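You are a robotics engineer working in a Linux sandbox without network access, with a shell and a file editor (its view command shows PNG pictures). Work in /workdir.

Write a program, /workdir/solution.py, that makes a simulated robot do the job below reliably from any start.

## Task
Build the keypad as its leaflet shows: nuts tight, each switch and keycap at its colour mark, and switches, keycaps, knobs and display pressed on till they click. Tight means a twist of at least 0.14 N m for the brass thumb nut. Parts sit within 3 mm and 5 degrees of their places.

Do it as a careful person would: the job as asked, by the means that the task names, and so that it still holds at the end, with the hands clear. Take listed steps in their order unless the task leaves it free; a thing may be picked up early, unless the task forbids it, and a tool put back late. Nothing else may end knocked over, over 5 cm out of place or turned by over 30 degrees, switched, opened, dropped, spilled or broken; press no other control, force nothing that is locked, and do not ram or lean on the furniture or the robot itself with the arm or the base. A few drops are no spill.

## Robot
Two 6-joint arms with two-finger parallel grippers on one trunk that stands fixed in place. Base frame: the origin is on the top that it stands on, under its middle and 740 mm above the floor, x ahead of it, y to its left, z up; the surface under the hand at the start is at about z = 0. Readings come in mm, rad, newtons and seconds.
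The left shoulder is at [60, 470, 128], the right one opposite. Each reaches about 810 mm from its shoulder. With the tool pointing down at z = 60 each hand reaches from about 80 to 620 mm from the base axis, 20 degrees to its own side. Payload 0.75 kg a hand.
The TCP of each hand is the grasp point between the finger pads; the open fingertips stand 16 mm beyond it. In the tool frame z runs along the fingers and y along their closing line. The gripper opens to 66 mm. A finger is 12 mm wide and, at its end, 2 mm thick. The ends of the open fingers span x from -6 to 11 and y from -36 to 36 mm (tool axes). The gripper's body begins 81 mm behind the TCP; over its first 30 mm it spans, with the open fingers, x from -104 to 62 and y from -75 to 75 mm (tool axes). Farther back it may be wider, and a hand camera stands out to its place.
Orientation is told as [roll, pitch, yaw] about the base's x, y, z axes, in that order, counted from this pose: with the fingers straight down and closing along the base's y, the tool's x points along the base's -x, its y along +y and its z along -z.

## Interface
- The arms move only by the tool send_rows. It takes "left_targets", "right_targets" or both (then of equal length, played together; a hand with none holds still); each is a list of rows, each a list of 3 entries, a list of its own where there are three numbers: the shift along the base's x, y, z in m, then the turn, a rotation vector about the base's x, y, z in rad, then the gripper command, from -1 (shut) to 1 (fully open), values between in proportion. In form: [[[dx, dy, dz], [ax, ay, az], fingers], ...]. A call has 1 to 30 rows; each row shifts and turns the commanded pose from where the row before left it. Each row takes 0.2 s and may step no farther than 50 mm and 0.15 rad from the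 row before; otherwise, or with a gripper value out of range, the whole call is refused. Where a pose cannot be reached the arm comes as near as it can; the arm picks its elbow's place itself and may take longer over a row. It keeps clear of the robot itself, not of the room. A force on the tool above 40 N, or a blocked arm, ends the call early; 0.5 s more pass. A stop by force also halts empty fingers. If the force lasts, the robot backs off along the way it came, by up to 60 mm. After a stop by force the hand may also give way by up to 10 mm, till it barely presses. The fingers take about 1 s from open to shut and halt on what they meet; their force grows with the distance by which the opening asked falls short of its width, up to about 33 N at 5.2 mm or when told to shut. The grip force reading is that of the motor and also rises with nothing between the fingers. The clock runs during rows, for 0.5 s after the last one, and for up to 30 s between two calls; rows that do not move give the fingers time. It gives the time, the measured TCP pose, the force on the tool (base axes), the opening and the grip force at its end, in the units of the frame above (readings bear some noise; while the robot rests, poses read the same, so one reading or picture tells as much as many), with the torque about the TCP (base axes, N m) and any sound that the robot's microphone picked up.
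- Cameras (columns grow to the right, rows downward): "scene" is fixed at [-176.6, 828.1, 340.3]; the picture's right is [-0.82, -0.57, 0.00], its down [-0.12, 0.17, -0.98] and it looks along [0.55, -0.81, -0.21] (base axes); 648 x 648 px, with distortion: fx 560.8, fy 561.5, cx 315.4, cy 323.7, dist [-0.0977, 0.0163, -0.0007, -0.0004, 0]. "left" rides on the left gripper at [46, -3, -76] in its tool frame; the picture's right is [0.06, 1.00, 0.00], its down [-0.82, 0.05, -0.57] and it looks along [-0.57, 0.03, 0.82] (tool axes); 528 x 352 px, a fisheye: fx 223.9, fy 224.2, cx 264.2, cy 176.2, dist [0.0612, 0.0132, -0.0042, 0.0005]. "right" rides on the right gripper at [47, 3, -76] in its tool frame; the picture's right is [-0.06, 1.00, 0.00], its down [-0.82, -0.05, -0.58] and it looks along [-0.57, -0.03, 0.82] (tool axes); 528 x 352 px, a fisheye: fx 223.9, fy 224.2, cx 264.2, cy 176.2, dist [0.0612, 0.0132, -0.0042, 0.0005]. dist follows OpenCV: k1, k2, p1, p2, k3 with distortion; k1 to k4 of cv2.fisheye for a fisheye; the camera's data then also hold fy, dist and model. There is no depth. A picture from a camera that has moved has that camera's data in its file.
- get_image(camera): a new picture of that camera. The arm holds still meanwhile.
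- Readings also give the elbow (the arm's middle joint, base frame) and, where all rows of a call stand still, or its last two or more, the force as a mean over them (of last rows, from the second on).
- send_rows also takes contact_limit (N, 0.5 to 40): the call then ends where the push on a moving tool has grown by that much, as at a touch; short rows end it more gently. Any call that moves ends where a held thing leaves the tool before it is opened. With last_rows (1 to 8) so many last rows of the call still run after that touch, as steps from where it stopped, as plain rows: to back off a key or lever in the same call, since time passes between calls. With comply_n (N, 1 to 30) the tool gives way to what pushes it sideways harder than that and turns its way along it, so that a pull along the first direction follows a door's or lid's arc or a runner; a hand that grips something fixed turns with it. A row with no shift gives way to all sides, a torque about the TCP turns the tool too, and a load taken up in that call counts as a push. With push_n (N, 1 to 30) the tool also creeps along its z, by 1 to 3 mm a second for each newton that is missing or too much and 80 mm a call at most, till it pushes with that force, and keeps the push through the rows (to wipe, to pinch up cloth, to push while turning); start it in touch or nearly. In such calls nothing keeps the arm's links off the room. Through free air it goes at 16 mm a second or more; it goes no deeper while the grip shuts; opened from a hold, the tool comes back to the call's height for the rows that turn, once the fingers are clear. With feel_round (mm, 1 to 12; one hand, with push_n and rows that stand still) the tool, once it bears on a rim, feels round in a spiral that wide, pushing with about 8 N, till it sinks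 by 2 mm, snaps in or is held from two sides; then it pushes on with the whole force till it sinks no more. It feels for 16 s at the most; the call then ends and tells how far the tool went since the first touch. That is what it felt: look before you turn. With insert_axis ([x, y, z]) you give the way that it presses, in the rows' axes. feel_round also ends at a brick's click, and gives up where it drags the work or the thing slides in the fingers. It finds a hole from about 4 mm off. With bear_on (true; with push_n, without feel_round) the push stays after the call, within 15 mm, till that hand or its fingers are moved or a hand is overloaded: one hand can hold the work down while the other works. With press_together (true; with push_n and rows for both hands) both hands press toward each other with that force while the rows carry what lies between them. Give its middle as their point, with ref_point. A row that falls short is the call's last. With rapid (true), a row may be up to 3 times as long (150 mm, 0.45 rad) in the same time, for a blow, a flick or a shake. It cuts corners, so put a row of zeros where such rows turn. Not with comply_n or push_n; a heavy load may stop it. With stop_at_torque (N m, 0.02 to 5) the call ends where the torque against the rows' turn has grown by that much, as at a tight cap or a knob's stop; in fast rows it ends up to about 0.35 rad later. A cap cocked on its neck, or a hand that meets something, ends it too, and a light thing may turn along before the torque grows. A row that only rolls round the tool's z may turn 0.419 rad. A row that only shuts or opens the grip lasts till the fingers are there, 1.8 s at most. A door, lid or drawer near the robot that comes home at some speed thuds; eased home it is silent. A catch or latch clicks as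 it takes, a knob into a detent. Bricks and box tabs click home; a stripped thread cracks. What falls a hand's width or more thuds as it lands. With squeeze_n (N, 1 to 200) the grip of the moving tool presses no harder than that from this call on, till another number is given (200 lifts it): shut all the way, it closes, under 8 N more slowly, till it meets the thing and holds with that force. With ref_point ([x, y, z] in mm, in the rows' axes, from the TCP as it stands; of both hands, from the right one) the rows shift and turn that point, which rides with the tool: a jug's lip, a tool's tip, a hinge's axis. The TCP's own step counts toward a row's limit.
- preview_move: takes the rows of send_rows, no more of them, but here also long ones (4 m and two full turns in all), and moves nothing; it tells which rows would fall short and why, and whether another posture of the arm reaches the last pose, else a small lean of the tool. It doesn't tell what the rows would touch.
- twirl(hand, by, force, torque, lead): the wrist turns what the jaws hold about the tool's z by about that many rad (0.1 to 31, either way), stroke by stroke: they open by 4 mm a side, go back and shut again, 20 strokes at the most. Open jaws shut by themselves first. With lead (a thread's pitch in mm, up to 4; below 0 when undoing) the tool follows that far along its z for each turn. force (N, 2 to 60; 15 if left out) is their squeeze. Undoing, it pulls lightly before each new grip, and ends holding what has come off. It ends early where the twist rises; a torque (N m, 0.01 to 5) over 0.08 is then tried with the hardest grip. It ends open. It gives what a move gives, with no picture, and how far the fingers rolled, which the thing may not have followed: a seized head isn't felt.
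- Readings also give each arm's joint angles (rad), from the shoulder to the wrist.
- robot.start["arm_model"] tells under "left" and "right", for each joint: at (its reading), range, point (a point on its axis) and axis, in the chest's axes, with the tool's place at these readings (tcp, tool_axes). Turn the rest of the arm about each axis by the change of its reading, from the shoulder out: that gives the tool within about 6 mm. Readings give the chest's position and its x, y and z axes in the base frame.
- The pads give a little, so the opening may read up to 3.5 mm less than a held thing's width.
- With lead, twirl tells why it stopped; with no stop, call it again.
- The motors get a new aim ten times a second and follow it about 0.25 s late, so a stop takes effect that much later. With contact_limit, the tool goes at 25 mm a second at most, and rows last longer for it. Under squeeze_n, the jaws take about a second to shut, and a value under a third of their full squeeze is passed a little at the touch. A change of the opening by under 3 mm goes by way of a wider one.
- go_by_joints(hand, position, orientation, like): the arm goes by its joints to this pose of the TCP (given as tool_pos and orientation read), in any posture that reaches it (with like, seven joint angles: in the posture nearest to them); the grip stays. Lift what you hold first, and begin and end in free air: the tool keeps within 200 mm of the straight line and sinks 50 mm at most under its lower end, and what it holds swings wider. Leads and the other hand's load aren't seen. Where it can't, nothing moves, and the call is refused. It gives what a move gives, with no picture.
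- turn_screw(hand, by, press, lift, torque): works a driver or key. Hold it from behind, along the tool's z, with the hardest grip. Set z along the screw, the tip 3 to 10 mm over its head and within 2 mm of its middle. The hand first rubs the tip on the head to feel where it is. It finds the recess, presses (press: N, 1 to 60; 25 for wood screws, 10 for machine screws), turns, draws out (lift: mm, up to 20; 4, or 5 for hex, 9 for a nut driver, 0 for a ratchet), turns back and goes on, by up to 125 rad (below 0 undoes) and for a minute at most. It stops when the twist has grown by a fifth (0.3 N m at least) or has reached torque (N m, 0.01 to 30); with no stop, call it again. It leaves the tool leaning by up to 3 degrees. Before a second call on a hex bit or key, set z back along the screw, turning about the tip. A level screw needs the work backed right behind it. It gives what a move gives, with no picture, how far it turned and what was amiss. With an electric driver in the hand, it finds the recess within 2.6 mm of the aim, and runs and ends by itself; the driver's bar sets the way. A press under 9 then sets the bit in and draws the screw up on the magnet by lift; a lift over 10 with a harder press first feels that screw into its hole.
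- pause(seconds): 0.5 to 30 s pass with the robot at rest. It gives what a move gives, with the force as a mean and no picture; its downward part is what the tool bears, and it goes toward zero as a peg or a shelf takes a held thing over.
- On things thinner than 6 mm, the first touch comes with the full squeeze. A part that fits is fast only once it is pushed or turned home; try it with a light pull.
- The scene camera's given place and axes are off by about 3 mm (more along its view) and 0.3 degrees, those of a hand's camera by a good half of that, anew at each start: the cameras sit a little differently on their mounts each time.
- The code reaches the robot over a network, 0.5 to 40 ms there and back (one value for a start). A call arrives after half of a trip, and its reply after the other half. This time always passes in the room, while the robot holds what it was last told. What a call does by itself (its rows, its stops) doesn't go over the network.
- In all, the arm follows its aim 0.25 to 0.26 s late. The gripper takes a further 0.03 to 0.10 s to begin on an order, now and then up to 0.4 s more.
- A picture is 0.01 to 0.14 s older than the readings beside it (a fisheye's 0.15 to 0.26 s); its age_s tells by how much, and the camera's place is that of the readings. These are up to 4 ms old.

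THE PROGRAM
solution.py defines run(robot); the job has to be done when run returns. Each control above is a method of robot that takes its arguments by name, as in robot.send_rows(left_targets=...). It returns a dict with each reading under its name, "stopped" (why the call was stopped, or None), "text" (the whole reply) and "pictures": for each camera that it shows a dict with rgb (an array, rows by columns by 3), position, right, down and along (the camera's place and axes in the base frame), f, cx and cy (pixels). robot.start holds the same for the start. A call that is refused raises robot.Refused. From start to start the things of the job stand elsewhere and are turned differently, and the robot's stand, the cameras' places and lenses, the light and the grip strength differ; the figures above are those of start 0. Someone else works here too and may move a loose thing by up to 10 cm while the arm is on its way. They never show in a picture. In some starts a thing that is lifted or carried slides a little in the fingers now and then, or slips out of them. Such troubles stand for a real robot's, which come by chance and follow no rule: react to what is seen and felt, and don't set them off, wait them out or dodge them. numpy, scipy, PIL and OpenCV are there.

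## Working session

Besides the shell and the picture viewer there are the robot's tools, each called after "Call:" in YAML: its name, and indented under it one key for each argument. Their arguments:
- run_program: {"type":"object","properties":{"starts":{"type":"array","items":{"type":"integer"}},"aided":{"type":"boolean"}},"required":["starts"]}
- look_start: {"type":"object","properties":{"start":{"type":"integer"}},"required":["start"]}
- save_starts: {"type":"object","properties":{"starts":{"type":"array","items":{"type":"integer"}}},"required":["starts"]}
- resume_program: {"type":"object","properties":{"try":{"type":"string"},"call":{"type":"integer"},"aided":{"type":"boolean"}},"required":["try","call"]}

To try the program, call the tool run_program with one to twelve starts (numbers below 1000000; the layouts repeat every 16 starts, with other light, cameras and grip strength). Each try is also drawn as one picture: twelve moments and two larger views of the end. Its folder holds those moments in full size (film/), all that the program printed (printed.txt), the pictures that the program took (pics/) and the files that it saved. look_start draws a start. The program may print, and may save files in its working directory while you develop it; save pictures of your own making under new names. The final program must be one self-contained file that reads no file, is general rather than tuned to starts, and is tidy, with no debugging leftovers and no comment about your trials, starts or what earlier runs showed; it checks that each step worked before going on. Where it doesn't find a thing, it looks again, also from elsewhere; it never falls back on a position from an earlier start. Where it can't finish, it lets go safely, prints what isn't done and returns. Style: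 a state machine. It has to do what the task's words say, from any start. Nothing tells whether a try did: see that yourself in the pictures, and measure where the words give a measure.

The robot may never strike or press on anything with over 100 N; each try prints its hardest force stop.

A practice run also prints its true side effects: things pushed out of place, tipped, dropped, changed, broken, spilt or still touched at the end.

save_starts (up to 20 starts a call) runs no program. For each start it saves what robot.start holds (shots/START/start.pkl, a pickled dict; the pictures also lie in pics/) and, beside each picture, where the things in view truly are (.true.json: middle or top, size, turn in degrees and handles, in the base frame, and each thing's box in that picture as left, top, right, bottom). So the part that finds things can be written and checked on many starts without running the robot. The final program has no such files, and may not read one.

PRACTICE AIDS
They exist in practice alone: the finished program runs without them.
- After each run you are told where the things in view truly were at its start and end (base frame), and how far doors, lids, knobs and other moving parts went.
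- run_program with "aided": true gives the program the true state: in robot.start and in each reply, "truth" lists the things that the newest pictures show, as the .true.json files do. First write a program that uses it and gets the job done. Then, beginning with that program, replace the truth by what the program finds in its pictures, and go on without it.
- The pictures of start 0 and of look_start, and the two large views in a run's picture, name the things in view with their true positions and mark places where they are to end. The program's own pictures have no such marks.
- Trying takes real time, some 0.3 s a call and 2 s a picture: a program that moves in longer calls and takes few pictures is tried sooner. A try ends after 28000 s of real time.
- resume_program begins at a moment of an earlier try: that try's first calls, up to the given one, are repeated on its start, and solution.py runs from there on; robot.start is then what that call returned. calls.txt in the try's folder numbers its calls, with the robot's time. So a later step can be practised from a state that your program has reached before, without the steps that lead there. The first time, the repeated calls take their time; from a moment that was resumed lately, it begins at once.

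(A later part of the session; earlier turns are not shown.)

```bash
cd /workdir; cat src/a_base.py src/b_view.py
```

```text
"""Builds the keypad: boards onto the case, nuts, switches, keycaps, display and knobs.

Lengths are in mm, angles in rad, poses are 4 x 4 matrices. A part's own frame has its origin in
the middle of its underside, x along the key row (red to yellow) and y toward the orange rim.
"""
import itertools

import cv2
import numpy as np
from scipy.spatial.transform import Rotation
from scipy.special import ndtri

cv2.setNumThreads(1)


# ---------------------------------------------------------------- poses

def pose(at=(0, 0, 0), turn=(0, 0, 0)):
    """The pose with this origin and this rotation vector."""
    result = np.eye(4)
    result[:3, :3] = cv2.Rodrigues(np.array(turn, float))[0]
    result[:3, 3] = at
    return result


def level(at, yaw=0.0):
    return pose(at, (0, 0, yaw))


def hand_down(at, yaw=0.0):
    """The tool pose with the fingers straight down."""
    return level(at, yaw) @ np.diag([-1.0, 1.0, -1.0, 1.0])


def inverse(frame):
    return np.linalg.inv(frame)


def apply(frame, points):
    return np.asarray(points, float) @ frame[:3, :3].T + frame[:3, 3]


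def turn_of(frame):
    return Rotation.from_matrix(frame[:3, :3]).as_rotvec()


def yaw_of(frame):
    return np.arctan2(frame[1, 0], frame[0, 0])


def tilt_of(frame):
    return np.arccos(np.clip(frame[2, 2], -1, 1))


def wrap(angle, period=2 * np.pi):
    return (angle + period / 2) % period - period / 2


def nudged(frame, step):
    """The frame shifted by step[:3] and turned about its own origin by step[3:], in outer axes."""
    result = pose(turn=step[3:]) @ frame
    result[:3, 3] = frame[:3, 3] + step[:3]
    return result


def step_to(start, goal):
    """The step that nudges start into goal."""
    return np.r_[goal[:3, 3] - start[:3, 3], turn_of(goal @ inverse(start))]


def unit(vectors):
    return vectors / (np.linalg.norm(vectors, axis=-1, keepdims=True) + 1e-12)


def jacobian(function, values, steps):
    """The function's value and its slopes by finite differences."""
    here = function(values)
    columns = [(function(values + step * axis) - here) / step for step, axis in zip(steps, np.eye(len(values)))]
    return here, np.array(columns).T


def robust_step(slopes, errors, scale, offsets, spreads):
    """A Gauss-Newton step under a Cauchy loss, with a Gaussian prior that pulls the offsets to zero."""
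    weighted = slopes.T / (scale ** 2 + errors ** 2)
    prior = 1 / np.asarray(spreads, float) ** 2
    return -np.linalg.solve(weighted @ slopes + np.diag(prior), weighted @ errors + prior * offsets)


# ---------------------------------------------------------------- arm geometry

SHOULDERS = {"left": np.array([60.0, 470.0, 128.0]), "right": np.array([60.0, -470.0, 128.0])}
LINKS = [((0, 0, 0), 2), ((0, 0, 0), 1), ((59.55, 0, 300), 1), ((0, 0, 300), 2), ((0, 0, 0), 1), ((0, 0, 0), 2)]
WRIST_TO_TCP = 199.8
MOUNTS = {"left": pose((46.5, -2.8, -76.48), np.radians([-28.10, -26.45, 83.61])),
          "right": pose((46.42, 2.8, -76.28), np.radians([-26.89, -28.56, 90.22]))}


def chain(side, joints):
    """The tool's pose, and the axis and place of each joint."""
    frame, axes, places = pose(SHOULDERS[side]), [], []
    for angle, (offset, axis) in zip(joints, LINKS):
        frame = frame @ pose(offset, angle * np.eye(3)[axis])
        axes.append(frame[:3, axis])
        places.append(frame[:3, 3])
    return frame @ pose((0, 0, WRIST_TO_TCP)), np.array(axes), np.array(places)


def joints_for(side, tool):
    """The joint angles of a tool pose with the elbow up, or None out of reach."""
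    wrist = tool[:3, 3] - WRIST_TO_TCP * tool[:3, 2] - SHOULDERS[side]
    upper, lower, crook = np.hypot(59.55, 300), 300.0, np.arctan2(59.55, 300)
    span = np.linalg.norm(wrist)
    if not 60 < span < upper + lower:
        return None
    bend = np.arccos((span ** 2 - upper ** 2 - lower ** 2) / (2 * upper * lower))
    lean = np.arccos(wrist[2] / span) - np.arctan2(lower * np.sin(bend), upper + lower * np.cos(bend))
    swing = np.arctan2(wrist[1], wrist[0])
    rest = (inverse(level((0, 0, 0), swing) @ pose(turn=(0, lean + bend, 0))) @ tool)[:3, :3]
    return np.array([swing, lean - crook, bend + crook, np.arctan2(rest[1, 2], rest[0, 2]),
                     np.arccos(np.clip(rest[2, 2], -1, 1)), np.arctan2(rest[2, 1], -rest[2, 0])])


class Calibration:
    """How an arm's true pose differs from its readings, where its camera truly sits and how it blurs."""

    # Joint offsets, sag of shoulder and elbow, lean and height of the stand.
    SPREADS = np.array([0.02, 0.02, 0.02, 0.05, 0.05, 0.05, 0.008, 0.008, 0.004, 0.004, 1.0])

    def __init__(self, side):
        self.side = side
        self.values = np.zeros(len(self.SPREADS))
        self.mount, self.blur = MOUNTS[side], 1.0

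    def true_pose(self, joints, values=None):
        values = self.values if values is None else values
        forearm = np.sin(joints[1] + joints[2])
        sag = [0, values[6] * (np.sin(joints[1] + 0.2) + 0.6 * forearm - 1), values[7] * (forearm - 0.8), 0, 0, 0]
        shoulder = SHOULDERS[self.side]
        stand = pose(shoulder + (0, 0, values[10]), (values[8], values[9], 0)) @ pose(-shoulder)
        return stand @ chain(self.side, joints + values[:6] + sag)[0]

    def to_true(self, read):
        return self.true_pose(joints_for(self.side, read))

    def to_read(self, true):
        """The pose that the readings show when the tool is truly here, or None out of reach."""
        read = true
        for _ in range(6):
            joints = joints_for(self.side, read)
            if joints is None:
                return None
            read = read @ inverse(self.true_pose(joints)) @ true
        return read


# ---------------------------------------------------------------- pictures

FINGERTIP = 16.2      # how far the fingertips stand beyond the TCP
FINGER_MIDDLE = 3.5   # the tool x of the middle of the fingertips
# The outline of the +y finger as its camera sees it, y counted from the pad.
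FINGER_OUTLINE = np.array([(13.67, 13.44, -10), (8.46, 2, 16.16), (8.46, 0, 16.16), (-1.35, 0, 16.16),
                           (-23.81, 6.31, -45)])
FINGER_ROOT = np.array([(-25, 5, -62), (-30, 6, -80), (-30, 70, -80), (21, 70, -50), (20.5, 40, -35), (19, 14, -33),
                        (18, 18, -22)])
MAT_GREY = 140.0


def sample(image, pixels):
    pixels = np.atleast_2d(pixels).astype(np.float32)
    grid = pixels if pixels.ndim == 3 else pixels[None]
    values = cv2.remap(image, grid, None, cv2.INTER_LINEAR, borderMode=cv2.BORDER_REPLICATE)
    return values if pixels.ndim == 3 else values[0]


def trace(corners, step=4.0, margin=0.0):
    """Points along a line through the corners, and the line's direction at each."""
    points, directions = [], []
    for start, end in zip(corners[:-1], corners[1:]):
        length = np.linalg.norm(end - start)
        if length > 2 * margin:
            along = np.linspace(margin, length - margin, max(2, int(length / step)))
            points.append(start + np.outer(along / length, end - start))
            directions.append(np.tile((end - start) / length, (len(along), 1)))
    return np.vstack(points), np.vstack(directions)


def find_edges(score, pixels, normals, reach):
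    """For each pixel: how far along its normal the score falls most steeply, and by how much."""
    steps = np.arange(-reach - 1.5, reach + 1.51, 0.5)
    profile = sample(score, pixels[:, None] + normals[:, None] * steps[None, :, None])
    fall, steps = profile[:, :-4] - profile[:, 4:], steps[2:-2]
    best = 1 + np.argmax((fall * (1 - 0.3 * (steps / reach) ** 2))[:, 1:-1], axis=1)
    before, peak, after = (fall[np.arange(len(pixels)), best + k] for k in (-1, 0, 1))
    shift = np.clip(0.5 * (before - after) / np.minimum(before - 2 * peak + after, -1e-6), -1, 1)
    return steps[best] + 0.5 * shift, peak


class View:
    """A picture of a hand camera, with the arm's joints and opening at that moment."""

    def __init__(self, picture, calibration, opening, gains=(1, 1, 1)):
        self.calibration, self.opening = calibration, opening
        self.raw = np.asarray(picture["rgb"], np.uint8)
        self.focal = np.array([picture["f"], picture["fy"]])
        self.centre = np.array([picture["cx"], picture["cy"]])
        self.bend = np.array(picture["dist"][:4], float)
        camera = pose(picture["position"])
        camera[:3, :3] = Rotation.from_matrix(np.array([picture[k] for k in ("right", "down", "along")]).T).as_matrix()
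        self.joints = joints_for(calibration.side, camera @ inverse(MOUNTS[calibration.side]))
        self.refresh(gains)

    def refresh(self, gains):
        """Takes over the white balance and the calibration as it now stands."""
        self.rgb = self.raw * np.asarray(gains, np.float32)
        self.tool = self.calibration.true_pose(self.joints)
        self.camera = self.tool @ self.calibration.mount
        self.blur = self.calibration.blur
        self.free = self._free_pixels()
        self.scores = {}

    def _free_pixels(self):
        """1 where the picture shows the room, 0 on the fingers and outside the lens."""
        free = np.zeros(self.raw.shape[:2], np.uint8)
        cv2.circle(free, tuple(int(c) for c in self.centre), 250, 1, -1)
        free[[0, 1, -2, -1]] = 0
        outline = np.vstack([FINGER_OUTLINE, FINGER_ROOT, FINGER_OUTLINE[:1]])
        fingers = np.zeros_like(free)
        for sign in (1, -1):
            points = trace((outline + (0, self.opening / 2, 0)) * (1, sign, 1))[0]
            pixels = self.project(points, self.calibration.mount)
            cv2.fillPoly(fingers, [np.round(pixels * 8).astype(np.int32)], 1, shift=3)
        return (free & (1 - cv2.dilate(fingers, np.ones((3, 3), np.uint8)))).astype(np.float32)

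    def blank(self, points, margin=3):
        """Leaves out the pixels of a thing in the hand."""
        hull = cv2.convexHull(np.round(self.project(points)).astype(np.int32))
        covered = cv2.fillConvexPoly(np.zeros(self.free.shape, np.uint8), hull, 1)
        self.free = self.free * (1 - cv2.dilate(covered, np.ones((2 * margin + 1, 2 * margin + 1), np.uint8)))

    def _bent(self, angle):
        return angle * (1 + angle ** 2 * np.polyval(self.bend[::-1], angle ** 2))

    def project(self, points, camera=None):
        camera = self.camera if camera is None else camera
        local = (points - camera[:3, 3]) @ camera[:3, :3]
        aside = np.hypot(local[..., 0], local[..., 1]) + 1e-9
        stretch = self._bent(np.minimum(np.arctan2(aside, local[..., 2]), 1.6)) / aside
        return self.centre + self.focal * local[..., :2] * stretch[..., None]

    def rays(self, pixels):
        """The direction of each pixel in the camera's own axes."""
        flat = (np.asarray(pixels, float) - self.centre) / self.focal
        radius = np.linalg.norm(flat, axis=-1, keepdims=True) + 1e-9
        angles = np.linspace(0, 1.5, 300)
        angle = np.interp(radius, self._bent(angles), angles)
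        return np.concatenate([flat / radius * np.sin(angle), np.cos(angle)], axis=-1)

    def on_plane(self, rays, height, camera=None):
        """Where rays of this camera meet a level plane."""
        camera = self.camera if camera is None else camera
        rays = rays @ camera[:3, :3].T
        return camera[:3, 3] + rays * ((height - camera[2, 3]) / np.minimum(rays[..., 2], -0.05))[..., None]

    def shows(self, pixels):
        return sample(self.free, pixels) > 0.99

    def edge_normals(self, points, directions, camera=None):
        """The pixels of points on edges, and unit normals toward the right of each edge's run."""
        pixels = self.project(points, camera)
        run = unit(self.project(points + 0.1 * directions, camera) - pixels)
        return pixels, np.c_[-run[:, 1], run[:, 0]]


def fit_mount(calibration, views):
    """Finds where the camera truly sits on the hand, and its blur, from the outline of the open fingers."""
    view = views[0]
    darkness = -np.percentile([v.raw.max(axis=2) for v in views], 60, axis=0).astype(np.float32)
    opening = np.mean([v.opening for v in views])
    points, directions = trace(FINGER_OUTLINE + (0, opening / 2, 0), step=1.5, margin=2.5)
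    points, directions = np.vstack([points, points * (1, -1, 1)]), np.vstack([directions, directions * (-1, 1, -1)])
    nominal, shift = MOUNTS[calibration.side], np.zeros(6)
    for reach in (12, 12, 8, 5, 3, 2, 2):
        pixels, normals = view.edge_normals(points, directions, nudged(nominal, shift))
        offsets, strength = find_edges(darkness, pixels, normals, reach)
        found = pixels + normals * offsets[:, None]

        def errors(values):
            return np.sum((view.project(points, nudged(nominal, values)) - found) * normals, axis=1)[strength > 15]

        here, slopes = jacobian(errors, shift, [0.01] * 3 + [1e-4] * 3)
        shift = shift + robust_step(slopes, here, reach / 3, shift, [1.7] * 3 + [0.002] * 3)
    calibration.mount = nudged(nominal, shift)
    contrast = sample(darkness, found - 4 * normals) - sample(darkness, found + 4 * normals)
    sharpness = np.median((strength / np.maximum(contrast, 1))[contrast > 40])
    calibration.blur = float(np.clip(1 / ndtri(0.5 + min(sharpness, 0.95) / 2) + 0.15, 0.7, 2.5))


def ground_grid(low, high, height, step):
    """A grid of points on a level plane; rows run along x, columns along y."""
    xs, ys = np.meshgrid(np.arange(low[0], high[0], step), np.arange(low[1], high[1], step), indexing="ij")
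    return np.stack([xs, ys, np.full_like(xs, height, dtype=float)], axis=-1)


def white_balance(views):
    """The gains that turn the mat a neutral grey."""
    points, colours = ground_grid((260, -380), (440, 380), 8, 6.0).reshape(-1, 3), []
    for view in views:
        pixels = view.project(points[np.linalg.norm(points - view.camera[:3, 3], axis=1) < 300])
        if len(pixels):
            colours.append(sample(view.raw, pixels)[view.shows(pixels)])
    return MAT_GREY / np.median(np.vstack(colours), axis=0)
```

```bash
cd /workdir; cat src/c_align.py src/d_boards.py
```

```text
# ---------------------------------------------------------------- first calibration from coloured outlines

# Hue range in degrees and least saturation of the strong colours.
HUES = {"red": (350, 372, 0.5), "pink": (320, 350, 0.4), "orange": (14, 35, 0.72), "yellow": (39, 60, 0.68),
        "green": (95, 165, 0.35), "blue": (200, 240, 0.5), "purple": (250, 290, 0.35)}
BENCH = np.array([(-20, -600), (525, 450)])


def colour_mask(rgb, name):
    hue, saturation, value = cv2.split(cv2.cvtColor(rgb.astype(np.float32), cv2.COLOR_RGB2HSV))
    low, high, least = HUES[name]
    return (((hue - low) % 360 < high - low) & (saturation > least) & (value > 35)).astype(np.uint8)


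def on_bench(points):
    return np.all((points[..., :2] > BENCH[0]) & (points[..., :2] < BENCH[1]), axis=-1)


def near_camera(view, points, ratio=1.25):
    """Whether points are seen from steeply enough above."""
    away = points - view.camera[:3, 3]
    return np.hypot(away[..., 0], away[..., 1]) < -ratio * away[..., 2]


def align_views(calibration, views, heights):
    """Fits the calibration so that the outlines of coloured things fall together in all the views.

    heights gives, for each colour to be used, the height of its things and how unsure that is."""
    distances, outlines = [], []
    for view in views:
        distances.append([])
        rays, colours = [], []
        for index, (name, (height, _)) in enumerate(heights.items()):
            mask = cv2.morphologyEx(colour_mask(view.rgb, name), cv2.MORPH_OPEN, np.ones((2, 2), np.uint8))
            contours = [c for c in cv2.findContours(mask, cv2.RETR_EXTERNAL, cv2.CHAIN_APPROX_NONE)[0] if len(c) > 20]
            mask = cv2.drawContours(np.zeros_like(mask), contours, -1, 1, -1)
            inner = cv2.erode(mask, np.ones((3, 3), np.uint8))
            distances[-1].append(np.minimum(cv2.distanceTransform(1 - mask, cv2.DIST_L2, 5), 200)
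                                 - cv2.distanceTransform(inner, cv2.DIST_L2, 5))
            for contour in contours:
                pixels = contour[::max(5, len(contour) // 30), 0]
                pixels = pixels[sample(cv2.blur(view.free, (5, 5)), pixels) > 0.99] if len(pixels) else pixels
                points = view.on_plane(view.rays(pixels), height)
                rays.extend(view.rays(pixels[near_camera(view, points) & on_bench(points)]))
                colours.extend([index] * (len(rays) - len(colours)))
        outlines.append((np.reshape(rays, (-1, 3)), np.array(colours, int)))
    owner = np.concatenate([np.full(len(colours), i) for i, (_, colours) in enumerate(outlines)])
    colour = np.concatenate([colours for _, colours in outlines])
    levels, doubts = np.array(list(heights.values()), float).T
    count = len(calibration.values)
    spreads = np.r_[calibration.SPREADS, doubts]

    def scene(values):
        cameras = [calibration.true_pose(view.joints, values[:count]) @ calibration.mount for view in views]
        points = [view.on_plane(rays, (levels + values[count:])[colours], camera)
                  for view, camera, (rays, colours) in zip(views, cameras, outlines)]
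        return cameras, np.vstack(points)

    values = np.r_[calibration.values, np.zeros(len(levels))]
    for scale in (16, 16, 12, 12, 8, 8, 6, 4, 4, 3, 2, 2, 1.5, 1.5, 1.5, 1.5):
        cameras, points = scene(values)
        pairs = []
        for i, view in enumerate(views):
            pixels = view.project(points, cameras[i])
            usable = (owner != i) & view.shows(pixels) & near_camera(view, points)
            pairs += [(i, k, np.flatnonzero(usable & (colour == k))) for k in range(len(levels))]
        pairs = [pair for pair in pairs if len(pair[2])]
        chosen = [(i, k, index, views[i].project(points[index], cameras[i])) for i, k, index in pairs]
        gaps = np.concatenate([sample(distances[i][k], at) for i, k, _, at in chosen])
        uphill = np.vstack([np.array([sample(distances[i][k], at + d) - sample(distances[i][k], at - d)
                                      for d in np.eye(2)]).T / 2 for i, k, _, at in chosen])

        def along(trial):
            trial_cameras, trial_points = scene(trial)
            moved = np.vstack([views[i].project(trial_points[index], trial_cameras[i]) for i, _, index in pairs])
            return np.sum(moved * uphill, axis=1)

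        slopes = jacobian(along, values, spreads / 100)[1]
        close = np.abs(gaps) < 4 * scale
        values = values + 1.3 * robust_step(slopes[close], gaps[close], scale, values, spreads / 4)
    calibration.values = values[:count]
    return np.mean(np.abs(gaps) < 2)


# ---------------------------------------------------------------- the large parts, followed by their outlines

def score_image(view, name):
    """An image that is high on things of this look and low around them."""
    if name not in view.scores:
        red, green, blue = cv2.split(view.rgb)
        brightest = np.maximum(np.maximum(red, green), blue)
        view.scores.update(green=2 * np.maximum(green - np.maximum(red, blue), 0),
                           pink=np.maximum(np.minimum(red - green, 3 * (blue - green) + 30), 0),
                           orange=np.maximum(red - green / 2 - blue / 2, 0), bright=brightest, dark=-brightest)
    return view.scores[name]


def square(length, width, height=0.0, middle=(0, 0)):
    corners = np.array([(-1, -1), (1, -1), (1, 1), (-1, 1)]) * (length / 2, width / 2) + middle
    return np.c_[corners, np.full(4, height)]


def circle(diameter, height, middle=(0, 0)):
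    angles = np.arange(18) * np.pi / 9
    return np.c_[diameter / 2 * np.c_[np.cos(angles), np.sin(angles)] + middle, np.full(18, height)]


def block(ring, bottom):
    """The lowest and the highest corner of the box under a ring."""
    return np.array([np.r_[ring.min(axis=0)[:2], bottom], ring.max(axis=0)])


class Outline:
    """Points on the top edge of a solid or of a hole in it; the look tells the solid from what lies beside it."""

    def __init__(self, look, ring, depth=0.0, hole=False, step=3.0):
        self.look, self.ring, self.depth, self.hole, self.step = look, ring, depth, hole, step
        ring = ring[::-1] if hole else ring
        if len(ring) == 4:
            self.points, self.directions = trace(np.vstack([ring, ring[:1]]), step, margin=1.5)
        else:
            self.points, self.directions = ring, unit(np.roll(ring, -1, axis=0) - np.roll(ring, 1, axis=0))
        self.outward = np.cross(self.directions, (0, 0, 1))

    def shifted(self, by):
        return Outline(self.look, self.ring + by, self.depth, self.hole, self.step)


class Board:
    """A large flat part.

    seat is its origin in the case's frame, blocks hide its outlines, and areas are (look, ring, weight) for the
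    search from above."""

    def __init__(self, name, size, seat, outlines, blocks, areas):
        self.name, self.size, self.seat = name, np.array(size, float), np.array(seat, float)
        self.outlines, self.blocks, self.areas = outlines, blocks, areas
        top = square(*size)
        self.rim = trace(np.vstack([top, top[:1]]), 10.0)[0]


COLOURS = ("red", "brown", "blue", "white", "green", "yellow")
KEY_X = dict(zip(COLOURS, (np.arange(6) - 2.5) * 19.05))
MAT_TOP, RACK_TOP, CASE_FEET = 8.0, 20.0, 2.0
STUD_X, STUD_Y, STUD_TOP = (-76, 76), -15.0, 22.0
ENCODERS = [(-105, 15), (105, 15)]
RIM = square(244, 6, 15.5, (0, 32))
MARKS = {colour: square(14.2, 5.5, 2, (x, -12.2)) for colour, x in KEY_X.items()}
CHIPS = [square(12, 5, 5.6, (0, 16)), square(10, 10, 2.8, (-57, 18))]
CASE = Board("case", (244, 70, 10), (0, 0, 0),
             [Outline("dark", square(244, 70, 10), 10), Outline("orange", RIM, 5.5)],
             [block(RIM, 10) + [(0.3,), (-0.3,)]],
             [("dark", square(244, 64, 10, (0, -3)), 1), ("orange", RIM, 10)])
CIRCUIT = Board("circuit board", (232, 56, 1.6), (0, STUD_Y + 13, 10),
                [Outline("green", square(232, 56, 1.6), 1.6)]
                + [Outline("green", circle(5.8, 1.6, (x, -13)), 1.6, hole=True) for x in STUD_X],
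                [block(square(13, 13, 9, at), 1.6) for at in ENCODERS]
                + [block(square(7, 7, 20, at), 1.6) for at in ENCODERS],
                [("green", square(232, 56, 1.6), 1)]
                + [("green", ring, -6) for ring in CHIPS + [square(12, 12, 8, at) for at in ENCODERS]])
DAMPER = Board("damper", (172, 28, 3), (0, STUD_Y, 11.6),
               [Outline("pink", square(172, 28, 3), 3), Outline("pink", square(112.6, 16.6, 3), 3, hole=True)]
               + [Outline("pink", circle(5.8, 3, (x, 0)), 3, hole=True) for x in STUD_X], [],
               [("pink", square(172, 28, 3), 1), ("pink", square(112, 16, 3), -1.5)])
PLATE = Board("switch plate", (176, 31, 2), (0, STUD_Y, 14.6),
              [Outline("dark", square(176, 31, 2), 2)]
              + [Outline("bright", ring, step=1.5) for colour, ring in MARKS.items() if colour != "brown"], [],
              [("dark", square(176, 31, 2), 1), ("dark", square(190, 45, 2), -0.4)]
              + [(colour, MARKS[colour], 10) for colour in ("red", "blue", "green", "yellow")])
BOARDS = (CIRCUIT, DAMPER, PLATE)


def stack(boards, blocks=()):
    """The case with these boards on it, as one part."""
    outlines, blocks = list(CASE.outlines), CASE.blocks + list(blocks)
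    for board in boards:
        blocks += [entry + board.seat for entry in board.blocks]
        blocks.append(block(square(*board.size), 0) + board.seat + [(0.3,), (-0.3,)])
        shown = board.outlines[1:] if board is PLATE else board.outlines[:board is CIRCUIT or PLATE not in boards]
        outlines += [outline.shifted(board.seat) for outline in shown]
    areas = [("green", square(232, 56, 11.6, CIRCUIT.seat[:2]), 1), ("orange", RIM, 10),
             ("green", square(*PLATE.size, PLATE.seat[:2]), -1)]
    return Board("keypad", CASE.size, CASE.seat, outlines, blocks, areas if boards else CASE.areas)


def hidden(eye, points, blocks):
    """Which points the blocks hide from the eye."""
    result = np.zeros(len(points), bool)
    toward = eye - points
    toward[np.abs(toward) < 1e-6] = 1e-6
    for low, high in blocks:
        first, second = (low - points) / toward, (high - points) / toward
        enter, leave = np.minimum(first, second).max(axis=1), np.maximum(first, second).min(axis=1)
        result |= (enter < leave) & (leave > 0.01) & (enter < 1)
    return result


def measure_outlines(view, board, frame, reach):
    """Finds the outlines near where they are expected.

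    Returns the points in the part's frame, where the picture has them, weighted edge normals, and how many points
    should have shown."""
    eye = apply(inverse(frame), view.camera[:3, 3])
    rows, expected = [], 0
    for outline in board.outlines:
        # Where a side shows, a narrow one blurs into the top edge; of a wide one the lower edge is taken.
        drop = np.outer((np.sum((eye - outline.points) * outline.outward, axis=1) > 0) * outline.depth, (0, 0, 1))
        directions = outline.directions @ frame[:3, :3].T
        pixels, normals = view.edge_normals(apply(frame, outline.points), directions)
        side = np.abs(np.sum((view.project(apply(frame, outline.points - drop)) - pixels) * normals, axis=1))
        wide = (side > 5) | (outline.look == "dark")
        points = outline.points - drop * np.where(wide, 1, 0.5)[:, None]
        pixels, normals = view.edge_normals(apply(frame, points), directions)
        offsets, strength = find_edges(score_image(view, outline.look), pixels, normals, reach)
        found = pixels + normals * offsets[:, None]
        usable = ~hidden(eye, points, board.blocks) & near_camera(view, apply(frame, points), 2.2)
        usable &= view.shows(found - 2.5 * normals) & view.shows(found + 2.5 * normals)
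        expected += usable.sum()
        usable &= (strength > 10) & (np.abs(offsets) < reach)
        weights = 1 / np.hypot(1, np.where(wide, np.minimum(side, 1.5), side))
        rows.append((points[usable], found[usable], (normals * weights[:, None])[usable]))
    return [np.vstack(column) for column in zip(*rows)] + [expected]


def follow_outlines(views, board, frame, spreads, reaches=(8, 6, 4, 3, 2, 2)):
    """Fits a part's pose to pictures. Returns the pose and the share of its outline that the pictures bear out."""
    step = np.zeros(6)
    for reach in reaches:
        measured = [measure_outlines(view, board, nudged(frame, step), reach) for view in views]

        def misses(values):
            trial = nudged(frame, values)
            return np.concatenate([np.sum((view.project(apply(trial, points)) - found) * normals, axis=1)
                                   for view, (points, found, normals, _) in zip(views, measured)])

        for _ in range(2):
            errors, slopes = jacobian(misses, step, [0.01] * 3 + [1e-4] * 3)
            step = step + robust_step(slopes, errors, reach / 4, step, np.array(spreads) / 3)
    return nudged(frame, step), np.sum(np.abs(errors) < 0.8) / (10 + sum(entry[3] for entry in measured))


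def look_mask(view, look):
    """1 where a picture has this look, below 0 where it has not."""
    if look == "dark":
        return np.clip((105 + score_image(view, look)) / 20, -1, 1) * ~colour_mask(view.rgb, "green").astype(bool)
    if look in ("green", "pink"):
        return np.clip((score_image(view, look) - 22) / 12, -1, 1)
    return 1.2 * cv2.dilate(colour_mask(view.rgb, look), np.ones((3, 3), np.uint8)).astype(np.float32) - 0.2


def seen_from_above(views, images, grid):
    """The mean of the images where they show the grid's points, and the sum of their weights."""
    total, weights = 0, 0
    for view, image in zip(views, images):
        pixels = view.project(grid)
        weight = view.shows(pixels) & near_camera(view, grid, 1.5)
        weight = weight * (view.camera[2, 3] - grid[..., 2]) / np.linalg.norm(grid - view.camera[:3, 3], axis=-1)
        total, weights = total + (sample(image, pixels).T * weight.T ** 2).T, weights + weight ** 2
    return (total.T / (weights.T + 1e-3)).T.astype(np.float32), weights


def search_board(views, board, floor, region=BENCH):
    """The score and the pose of the best match for a part that lies on a floor of this height."""
    cell, reach = 2.0, 66
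    grid = ground_grid(region[0], region[1], floor + board.areas[0][1][0, 2] + 1, cell)
    evidence = {look: seen_from_above(views, [look_mask(view, look) for view in views], grid)[0]
                for look in {area[0] for area in board.areas}}
    best = []
    for yaw in np.radians(np.arange(0, 360, 4)):
        score = 0
        for look, image in evidence.items():
            kernel = np.zeros((2 * reach + 1, 2 * reach + 1), np.float32)
            for _, ring, weight in (area for area in board.areas if area[0] == look):
                corners = np.round((apply(level((0, 0, 0), yaw), ring)[:, 1::-1] / cell + reach) * 8).astype(np.int32)
                kernel += weight * cv2.fillConvexPoly(np.zeros_like(kernel), corners, 1, shift=3)
            score = score + cv2.filter2D(image, -1, kernel, borderType=cv2.BORDER_CONSTANT)
        at = np.unravel_index(np.argmax(score), score.shape)
        best.append((score[at], level(np.r_[grid[at][:2], floor], yaw)))
    return max(best, key=lambda entry: entry[0])
```

```bash
cd /workdir; cat src/e_small.py src/f_find.py
```

```text
# ---------------------------------------------------------------- the small parts, fitted by drawing them

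BODY, BLACK = 0, 1
FINE = 3    # drawn points to a pixel's side
# Colour differences count more than differences of brightness.
CONTRAST = np.array([(0.35, 0.35, 0.35), (0.9, -0.9, 0), (0.5, 0.5, -1.0)], np.float32)


# The colour of each paint where the mat is MAT_GREY, and the least and the most light that it gives back.
PAINTS = {"red": ((172, 58, 52), 0.35, 1.5), "brown": ((118, 71, 48), 0.35, 1.4), "blue": ((56, 90, 160), 0.35, 1.5),
          "white": ((188, 182, 172), 0.5, 1.5), "green": ((60, 126, 68), 0.35, 1.5),
          "yellow": ((188, 150, 52), 0.35, 1.5), "brass": ((140, 103, 30), 0.25, 2.0),
          "grey": ((150, 149, 148), 0.3, 1.7), "purple": ((100, 62, 160), 0.3, 1.5), "black": ((40, 39, 38), 0.2, 1.3)}


def nearest_shade(colours, paint):
    """The nearest colours that a paint can take in light, shade and gloss."""
    colour, least, most = PAINTS[paint]
    metric = CONTRAST.T @ CONTRAST
    toward, white = metric @ colour / (colour @ metric @ colour), metric.sum(axis=0) / metric.sum()
    gloss = 0
    for _ in range(4):
        shade = np.clip((colours - gloss) @ toward, least, most)[..., None] * colour
        gloss = np.clip((colours - shade) @ white, 0, 50)[..., None]
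    return shade + gloss


def misfit(difference):
    """A robust measure of colour differences."""
    return np.log1p(np.sum((difference @ CONTRAST.T) ** 2, axis=-1) / 15 ** 2)


def shaded(background, rgb):
    """The background, darkened where a shadow explains the picture better."""
    share = np.sum(rgb * background, axis=-1) / (np.sum(background ** 2, axis=-1) + 1)
    return background * np.clip(share, 0.75, 1)[..., None]


class Shape:
    """A stack of solids, each given as (lower ring, upper ring, material, dark inlay on top or None)."""

    def __init__(self, solids, period, rests):
        self.period, self.rests = period, rests     # the turn after which it looks alike; tilts it can lie at
        self.materials, self.faces, corners = [BODY], [], []
        for lower, upper, material, inlay in solids:
            count, group = len(lower), max(1, len(lower) // 6)
            faces = [([lower[i], lower[(i + 1) % count], upper[(i + 1) % count], upper[i]], material, i % group == 0)
                     for i in range(count)]
            faces += [(lower[::-1], material, True), (upper, material, True)]
            faces += [] if inlay is None else [(inlay, BLACK, True)]
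            for ring, face_material, own_colour in faces:
                if own_colour:
                    self.materials.append(face_material)
                span = slice(len(corners), len(corners) + len(ring))
                self.faces.append((span, len(self.materials) - 1, lower[0, 2], upper[0, 2]))
                corners.extend(ring)
        self.corners, self.materials = np.array(corners), np.array(self.materials)
        self.anchors = np.array([self.corners[face[0]][0] for face in self.faces])
        self.normals = np.array([np.cross(*np.diff(self.corners[face[0]][:3], axis=0)) for face in self.faces])
        self.spans = np.array([face[2:] for face in self.faces])
        self.height = self.corners[:, 2].max()
        self.middle = np.array([0, 0, self.height / 2])
        self.size = np.ptp(self.corners, axis=0)

    def resting(self, at, floor, yaw=0.0, tilt=0.0):
        """Its pose when it lies on the floor with its middle over this point."""
        frame = level((0, 0, 0), yaw) @ pose(turn=(tilt, 0, 0))
        frame[:2, 3] = at[:2] - apply(frame, self.middle)[:2]
        frame[2, 3] = floor - self.lowest(frame)
        return frame

    def lowest(self, frame):
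        return apply(frame, self.corners)[:, 2].min()

    def moved(self, frame, step):
        """The pose nudged about the part's middle."""
        return nudged(frame @ pose(self.middle), step) @ pose(-self.middle)


class Patch:
    """The piece of a picture around a small part."""

    def __init__(self, view, at, radius):
        self.view = view
        self.scale = view.focal[0] / np.linalg.norm(at - view.camera[:3, 3])
        half = int(radius * self.scale) + 4
        self.corner, self.size = np.round(view.project(at)) - half, 2 * half + 1
        grid = self.corner + np.stack(np.meshgrid(np.arange(self.size), np.arange(self.size)), axis=-1)
        self.rgb, self.free = sample(view.rgb, grid), view.shows(grid).astype(np.float32)
        cell = np.arange(self.size * FINE) // FINE
        self.cells = (cell[:, None] * self.size + cell).ravel()

    def _draw(self, shape, frame, inks):
        """A finely drawn picture of the part, each face in its ink."""
        pixels = (self.view.project(apply(frame, shape.corners)) - self.corner + 0.5) * FINE - 0.5
        pixels = np.round(np.clip(pixels, -3000, 3000) * 8).astype(np.int32)
        eye = (self.view.camera[:3, 3] - frame[:3, 3]) @ frame[:3, :3]
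        facing = np.flatnonzero(np.sum((eye - shape.anchors) * shape.normals, axis=1) > 0)
        farness = np.abs(np.clip(eye[2], shape.spans[facing, 0], shape.spans[facing, 1]) - eye[2])
        canvas = np.zeros((self.size * FINE, self.size * FINE, len(inks[0])), np.uint8)
        for index in facing[np.argsort(-farness, kind="stable")]:
            span, label = shape.faces[index][:2]
            cv2.fillConvexPoly(canvas, pixels[span], inks[label - 1], shift=3)
        return canvas

    def cover(self, shape, frame):
        """Each pixel's share of the background and of each face."""
        count = len(shape.materials)
        labels = self._draw(shape, frame, [(label,) for label in range(1, count)]).ravel()
        shares = np.bincount(self.cells * count + labels, minlength=self.size ** 2 * count).astype(np.float32)
        return cv2.GaussianBlur(shares.reshape(self.size, self.size, count) / FINE ** 2, (0, 0), self.view.blur)

    def paint(self, shape, frame, colours, background):
        """The picture that the part would give."""
        drawn = self._draw(shape, frame, np.c_[colours / 1.25, np.full(len(colours), 255)].tolist())
        drawn = cv2.resize(drawn, (self.size, self.size), interpolation=cv2.INTER_AREA).astype(np.float32)
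        drawn = cv2.GaussianBlur(drawn, (0, 0), self.view.blur)
        return 1.25 * drawn[..., :3] + (1 - drawn[..., 3:] / 255) * background

    def around(self, cover, margin):
        """The pixels on the part or within margin mm of it."""
        outside = (cover[..., 0] > 0.5).astype(np.uint8)
        return cv2.distanceTransform(outside, cv2.DIST_L2, 3) < margin * self.scale + 2 * self.view.blur + 0.5

    def filled_in(self, hole):
        """The picture with the hole filled in from its surroundings."""
        total = np.dstack([self.rgb, np.ones_like(self.free)]) * (~hole * self.free)[..., None]
        near = cv2.GaussianBlur(total, (0, 0), 1.5)
        total = near + 0.02 * cv2.blur(near, (11, 11)) + 1e-4 * total.mean(axis=(0, 1))
        return total[..., :3] / (total[..., 3:] + 1e-12)

    def face_colours(self, cover, background, shape, paint):
        """The colour of each face that explains the picture best, kept near what its paint can look like."""
        faces = cover[..., 1:].reshape(self.size ** 2, -1)
        rest = (self.rgb - cover[..., :1] * background).reshape(-1, 3)
        weighted = faces.T * self.free.ravel()
        overlap, seen = weighted @ faces, weighted @ rest
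        mean = seen.sum(axis=0) / (overlap.sum() + 1e-6)
        colours = np.linalg.solve(overlap + 0.3 * np.eye(len(overlap)), seen + 0.3 * mean)
        allowed = np.where(shape.materials[1:, None] == BLACK, nearest_shade(colours, "black"),
                           nearest_shade(colours, paint))
        return np.clip(allowed + np.clip(colours - allowed, -6, 6), 0, 315)


def fit_shape(patches, part, frame, spreads, margins=(3, 3, 2, 1, 0, 0, 0), prior=None):
    """Fits a small part's pose to pictures, from coarse to fine.

    spreads tells how far the pose may be off the prior; 0 holds a value. A margin tells, for one round,
    how far the pose may still be off."""
    shape, prior = SHAPES[part[0]], frame if prior is None else prior
    spreads = np.array(spreads, float)
    free = np.flatnonzero(spreads)
    step = step_to(prior @ pose(shape.middle), frame @ pose(shape.middle))
    probes = np.array([1, 1, 1.5, 0.1, 0.1, 0.1]) * 0.7 / patches[0].scale
    for margin in margins:
        slopes, errors = [], []
        for patch in patches:
            cover = patch.cover(shape, shape.moved(prior, step))
            region = patch.around(cover, margin)
            background = patch.filled_in(region)
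            colours = patch.face_colours(cover, background, shape, part[1])

            def filtered(image):
                image = image @ CONTRAST.T * patch.free[..., None]
                if margin:
                    image = cv2.GaussianBlur(image, (0, 0), 0.5 * margin * patch.scale)
                else:
                    image = image - 0.8 * cv2.blur(image, (9, 9))
                return image[region].ravel()

            def drawn(offset):
                return patch.paint(shape, shape.moved(prior, step + offset), colours, background)

            errors.append(filtered(drawn(0) - patch.rgb))
            slopes.append([filtered(drawn(probe / 2) - drawn(-probe / 2)) / probe.sum() for probe in np.diag(probes)[free]])
        change = robust_step(np.hstack(slopes).T, np.concatenate(errors), 40.0 if margin else 15.0, step[free],
                             spreads[free] / 4)
        limit = (3 + 2 * margin) * probes[free]
        step[free] += np.clip(1.3 * change, -limit, limit)
    return shape.moved(prior, step)


# tilts at which a part can lie are in degrees
SHAPES = {
    "switch": Shape([(square(12.2, 12.2, 0), square(13.8, 13.8, 1), BLACK, None),
                     (square(13.8, 13.8, 1), square(13.8, 13.8, 5), BLACK, None),
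                     (square(15.6, 15.6, 5), square(13.9, 13.9, 11), BODY, square(7, 7, 11)),
                     (square(3.9, 1.3, 11), square(3.9, 1.3, 15), BODY, None),
                     (square(1.3, 3.9, 11), square(1.3, 3.9, 15), BODY, None)], np.pi / 2, (0, 96, 140)),
    "cap": Shape([(square(18, 18, 0), square(13.9, 13.9, 9.2), BODY, None)], np.pi / 2, (0, 102, 180)),
    "nut": Shape([(circle(11, 0), circle(11, 3.6), BODY, None),
                  (circle(19.6, 3.6), circle(19.6, 13), BODY, circle(5.5, 13))], 0, (0, 90, 180)),
    "knob": Shape([(circle(18.8, 0), circle(18.8, 14), BODY, None)], 0, (0, 90)),
    "display": Shape([(square(37.5, 17.6, 0), square(37.5, 17.6, 9), BODY, square(31.9, 11.8, 9))], np.pi, (0, 90, 180)),
}


# ---------------------------------------------------------------- finding the small parts

# Each part is (kind, paint, number), in the leaflet's order.
PARTS = ([("nut", "brass", k) for k in (0, 1)] + [(kind, colour, 0) for kind in ("switch", "cap") for colour in COLOURS]
         + [("display", "purple", 0)] + [("knob", "grey", k) for k in (0, 1)])


def find_mat(views):
    """The corners of the grey mat."""
    grid = ground_grid((60, -520), (510, 520), MAT_TOP, 4.0)
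    rgb, weights = seen_from_above(views, [view.rgb for view in views], grid)
    grey = (np.ptp(rgb, axis=2) < 0.2 * rgb.max(axis=2)) & (rgb.max(axis=2) > 90) & (weights > 0)
    grey = cv2.morphologyEx(grey.astype(np.uint8), cv2.MORPH_OPEN, np.ones((9, 9), np.uint8))
    _, labels, stats, _ = cv2.connectedComponentsWithStats(grey)
    large = (grey > 0) & (stats[labels, cv2.CC_STAT_AREA] > 1000)
    return cv2.boxPoints(cv2.minAreaRect(grid[large][:, :2].astype(np.float32)))


def inside(corners, point):
    """How far a point lies inside a polygon; below 0 outside."""
    return cv2.pointPolygonTest(np.array(corners[:, :2], np.float32), (float(point[0]), float(point[1])), True)


def strangeness(view):
    """How much each pixel differs from the ground around it."""
    total = cv2.blur(np.dstack([view.rgb, np.ones_like(view.free)]) * view.free[..., None], (41, 41))
    filled = np.where(view.free[..., None] > 0, view.rgb, total[..., :3] / (total[..., 3:] + 1e-6))
    width = int(55 * view.focal[0] / view.camera[2, 3]) | 1
    ground = cv2.medianBlur(np.clip(filled * 0.8, 0, 255).astype(np.uint8), min(width, 151)) / np.float32(0.8)
    return misfit(view.rgb - shaded(ground, view.rgb)).astype(np.float32)


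def blobs(views, region=BENCH):
    """The places where something small stands out from the ground, the clearest first."""
    cell = 1.5
    grid = ground_grid(region[0], region[1], 13, cell)
    image = seen_from_above(views, [strangeness(view) for view in views], grid)[0]
    image = cv2.GaussianBlur(image, (0, 0), 5 / cell) - cv2.GaussianBlur(image, (0, 0), 14 / cell)
    peaks = (image == cv2.dilate(image, np.ones((19, 19), np.uint8))) & (image > 0.12)
    return grid[peaks][np.argsort(-image[peaks])]


def clear_views(views, at, count):
    """The nearest views that show all of a small part here."""
    ring = at + circle(26, 0)
    usable = [view for view in views if near_camera(view, at, 1.3) and view.shows(view.project(ring)).mean() > 0.85]
    return sorted(usable, key=lambda view: np.linalg.norm(view.camera[:3, 3] - at))[:count]


class Spot:
    """A place that may hold a small part, as a few pictures show it."""

    def __init__(self, views, at, radius=15.0):
        self.at = at
        self.patches = [Patch(view, at, radius + 9) for view in views]
        self.discs, self.grounds = [], []
        for patch in self.patches:
            rows, columns = np.indices(patch.free.shape) - patch.size // 2
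            disc = np.hypot(rows, columns) < radius * patch.scale
            self.discs.append(disc & (patch.free > 0))
            self.grounds.append(shaded(patch.filled_in(disc), patch.rgb))
        self.empty = self._total(misfit(p.rgb - ground) for p, ground in zip(self.patches, self.grounds)) + 1e-6

    def _total(self, misfits):
        return sum(values[disc].sum() / patch.scale ** 2 for values, disc, patch in zip(misfits, self.discs, self.patches))

    def paint_share(self, paint):
        """How much of what stands out here could be this paint, or black."""
        return 1 - self._total(np.min([misfit(p.rgb - other) for other in
                                       (ground, nearest_shade(p.rgb, paint), nearest_shade(p.rgb, "black"))], axis=0)
                               for p, ground in zip(self.patches, self.grounds)) / self.empty

    def share(self, part, frame):
        """How much of what stands out here the part explains in this pose."""
        shape, misfits = SHAPES[part[0]], []
        for patch, ground in zip(self.patches, self.grounds):
            colours = patch.face_colours(patch.cover(shape, frame), ground, shape, part[1])
            misfits.append(misfit(patch.rgb - patch.paint(shape, frame, colours, ground)))
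        return 1 - self._total(misfits) / self.empty

    def fit(self, part, floors, tilts):
        """The share and the pose of the best way in which the part may rest here."""
        shape, seeds = SHAPES[part[0]], []
        for floor, tilt in itertools.product(floors, tilts):
            period = shape.period if tilt in (0, 180) else 2 * np.pi
            frames = [shape.resting(self.at, floor, yaw, np.radians(tilt)) for yaw in np.arange(0, period + 1e-6, np.pi / 6)]
            seeds += [(self.share(part, frame), frame) for frame in frames[:max(len(frames) - 1, 1)]]
        fits = []
        for _, frame in sorted(seeds, key=lambda seed: -seed[0])[:1 if tilts == (0,) else 3]:
            turns = bool(shape.period) or tilt_of(frame) > 0.1
            frame = fit_shape(self.patches, part, frame, (5, 5, 2, 0, 0, 0.5 * turns), (4, 3, 2, 1, 0))
            fits.append((self.share(part, frame), frame))
        return max(fits, key=lambda entry: entry[0])


def floors_at(mat, at):
    """The heights on which a small part may rest here."""
    depth = inside(mat, at)
    return [height for height, possible in ((MAT_TOP, depth > -12), (0.0, depth < 6)) if possible]


def identify(views, at, mat, wanted):
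    """For each of the wanted parts that may lie here: how well it fits, and its pose."""
    views = clear_views(views, at, 2)
    if not views:
        return {}
    spot = Spot(views, at)
    paints = {paint: spot.paint_share(paint) for paint in PAINTS if paint != "black"}
    likely = [part for part in wanted if paints[part[1]] > max(paints.values()) - 0.12 and part[2] == 0]
    if spot.empty < 60 * len(views) or not likely:
        return {}
    spots = {part: Spot(views, at, 24) if part[0] == "display" else spot for part in likely}
    fits = {part: spots[part].fit(part, floors_at(mat, at), (0,)) for part in likely}
    if max(share for share, _ in fits.values()) < 0.6:
        for part in likely:
            share, frame = spots[part].fit(part, floors_at(mat, at), SHAPES[part[0]].rests[1:])
            if share - 0.04 > fits[part][0]:
                fits[part] = share - 0.04, frame
    return fits
```

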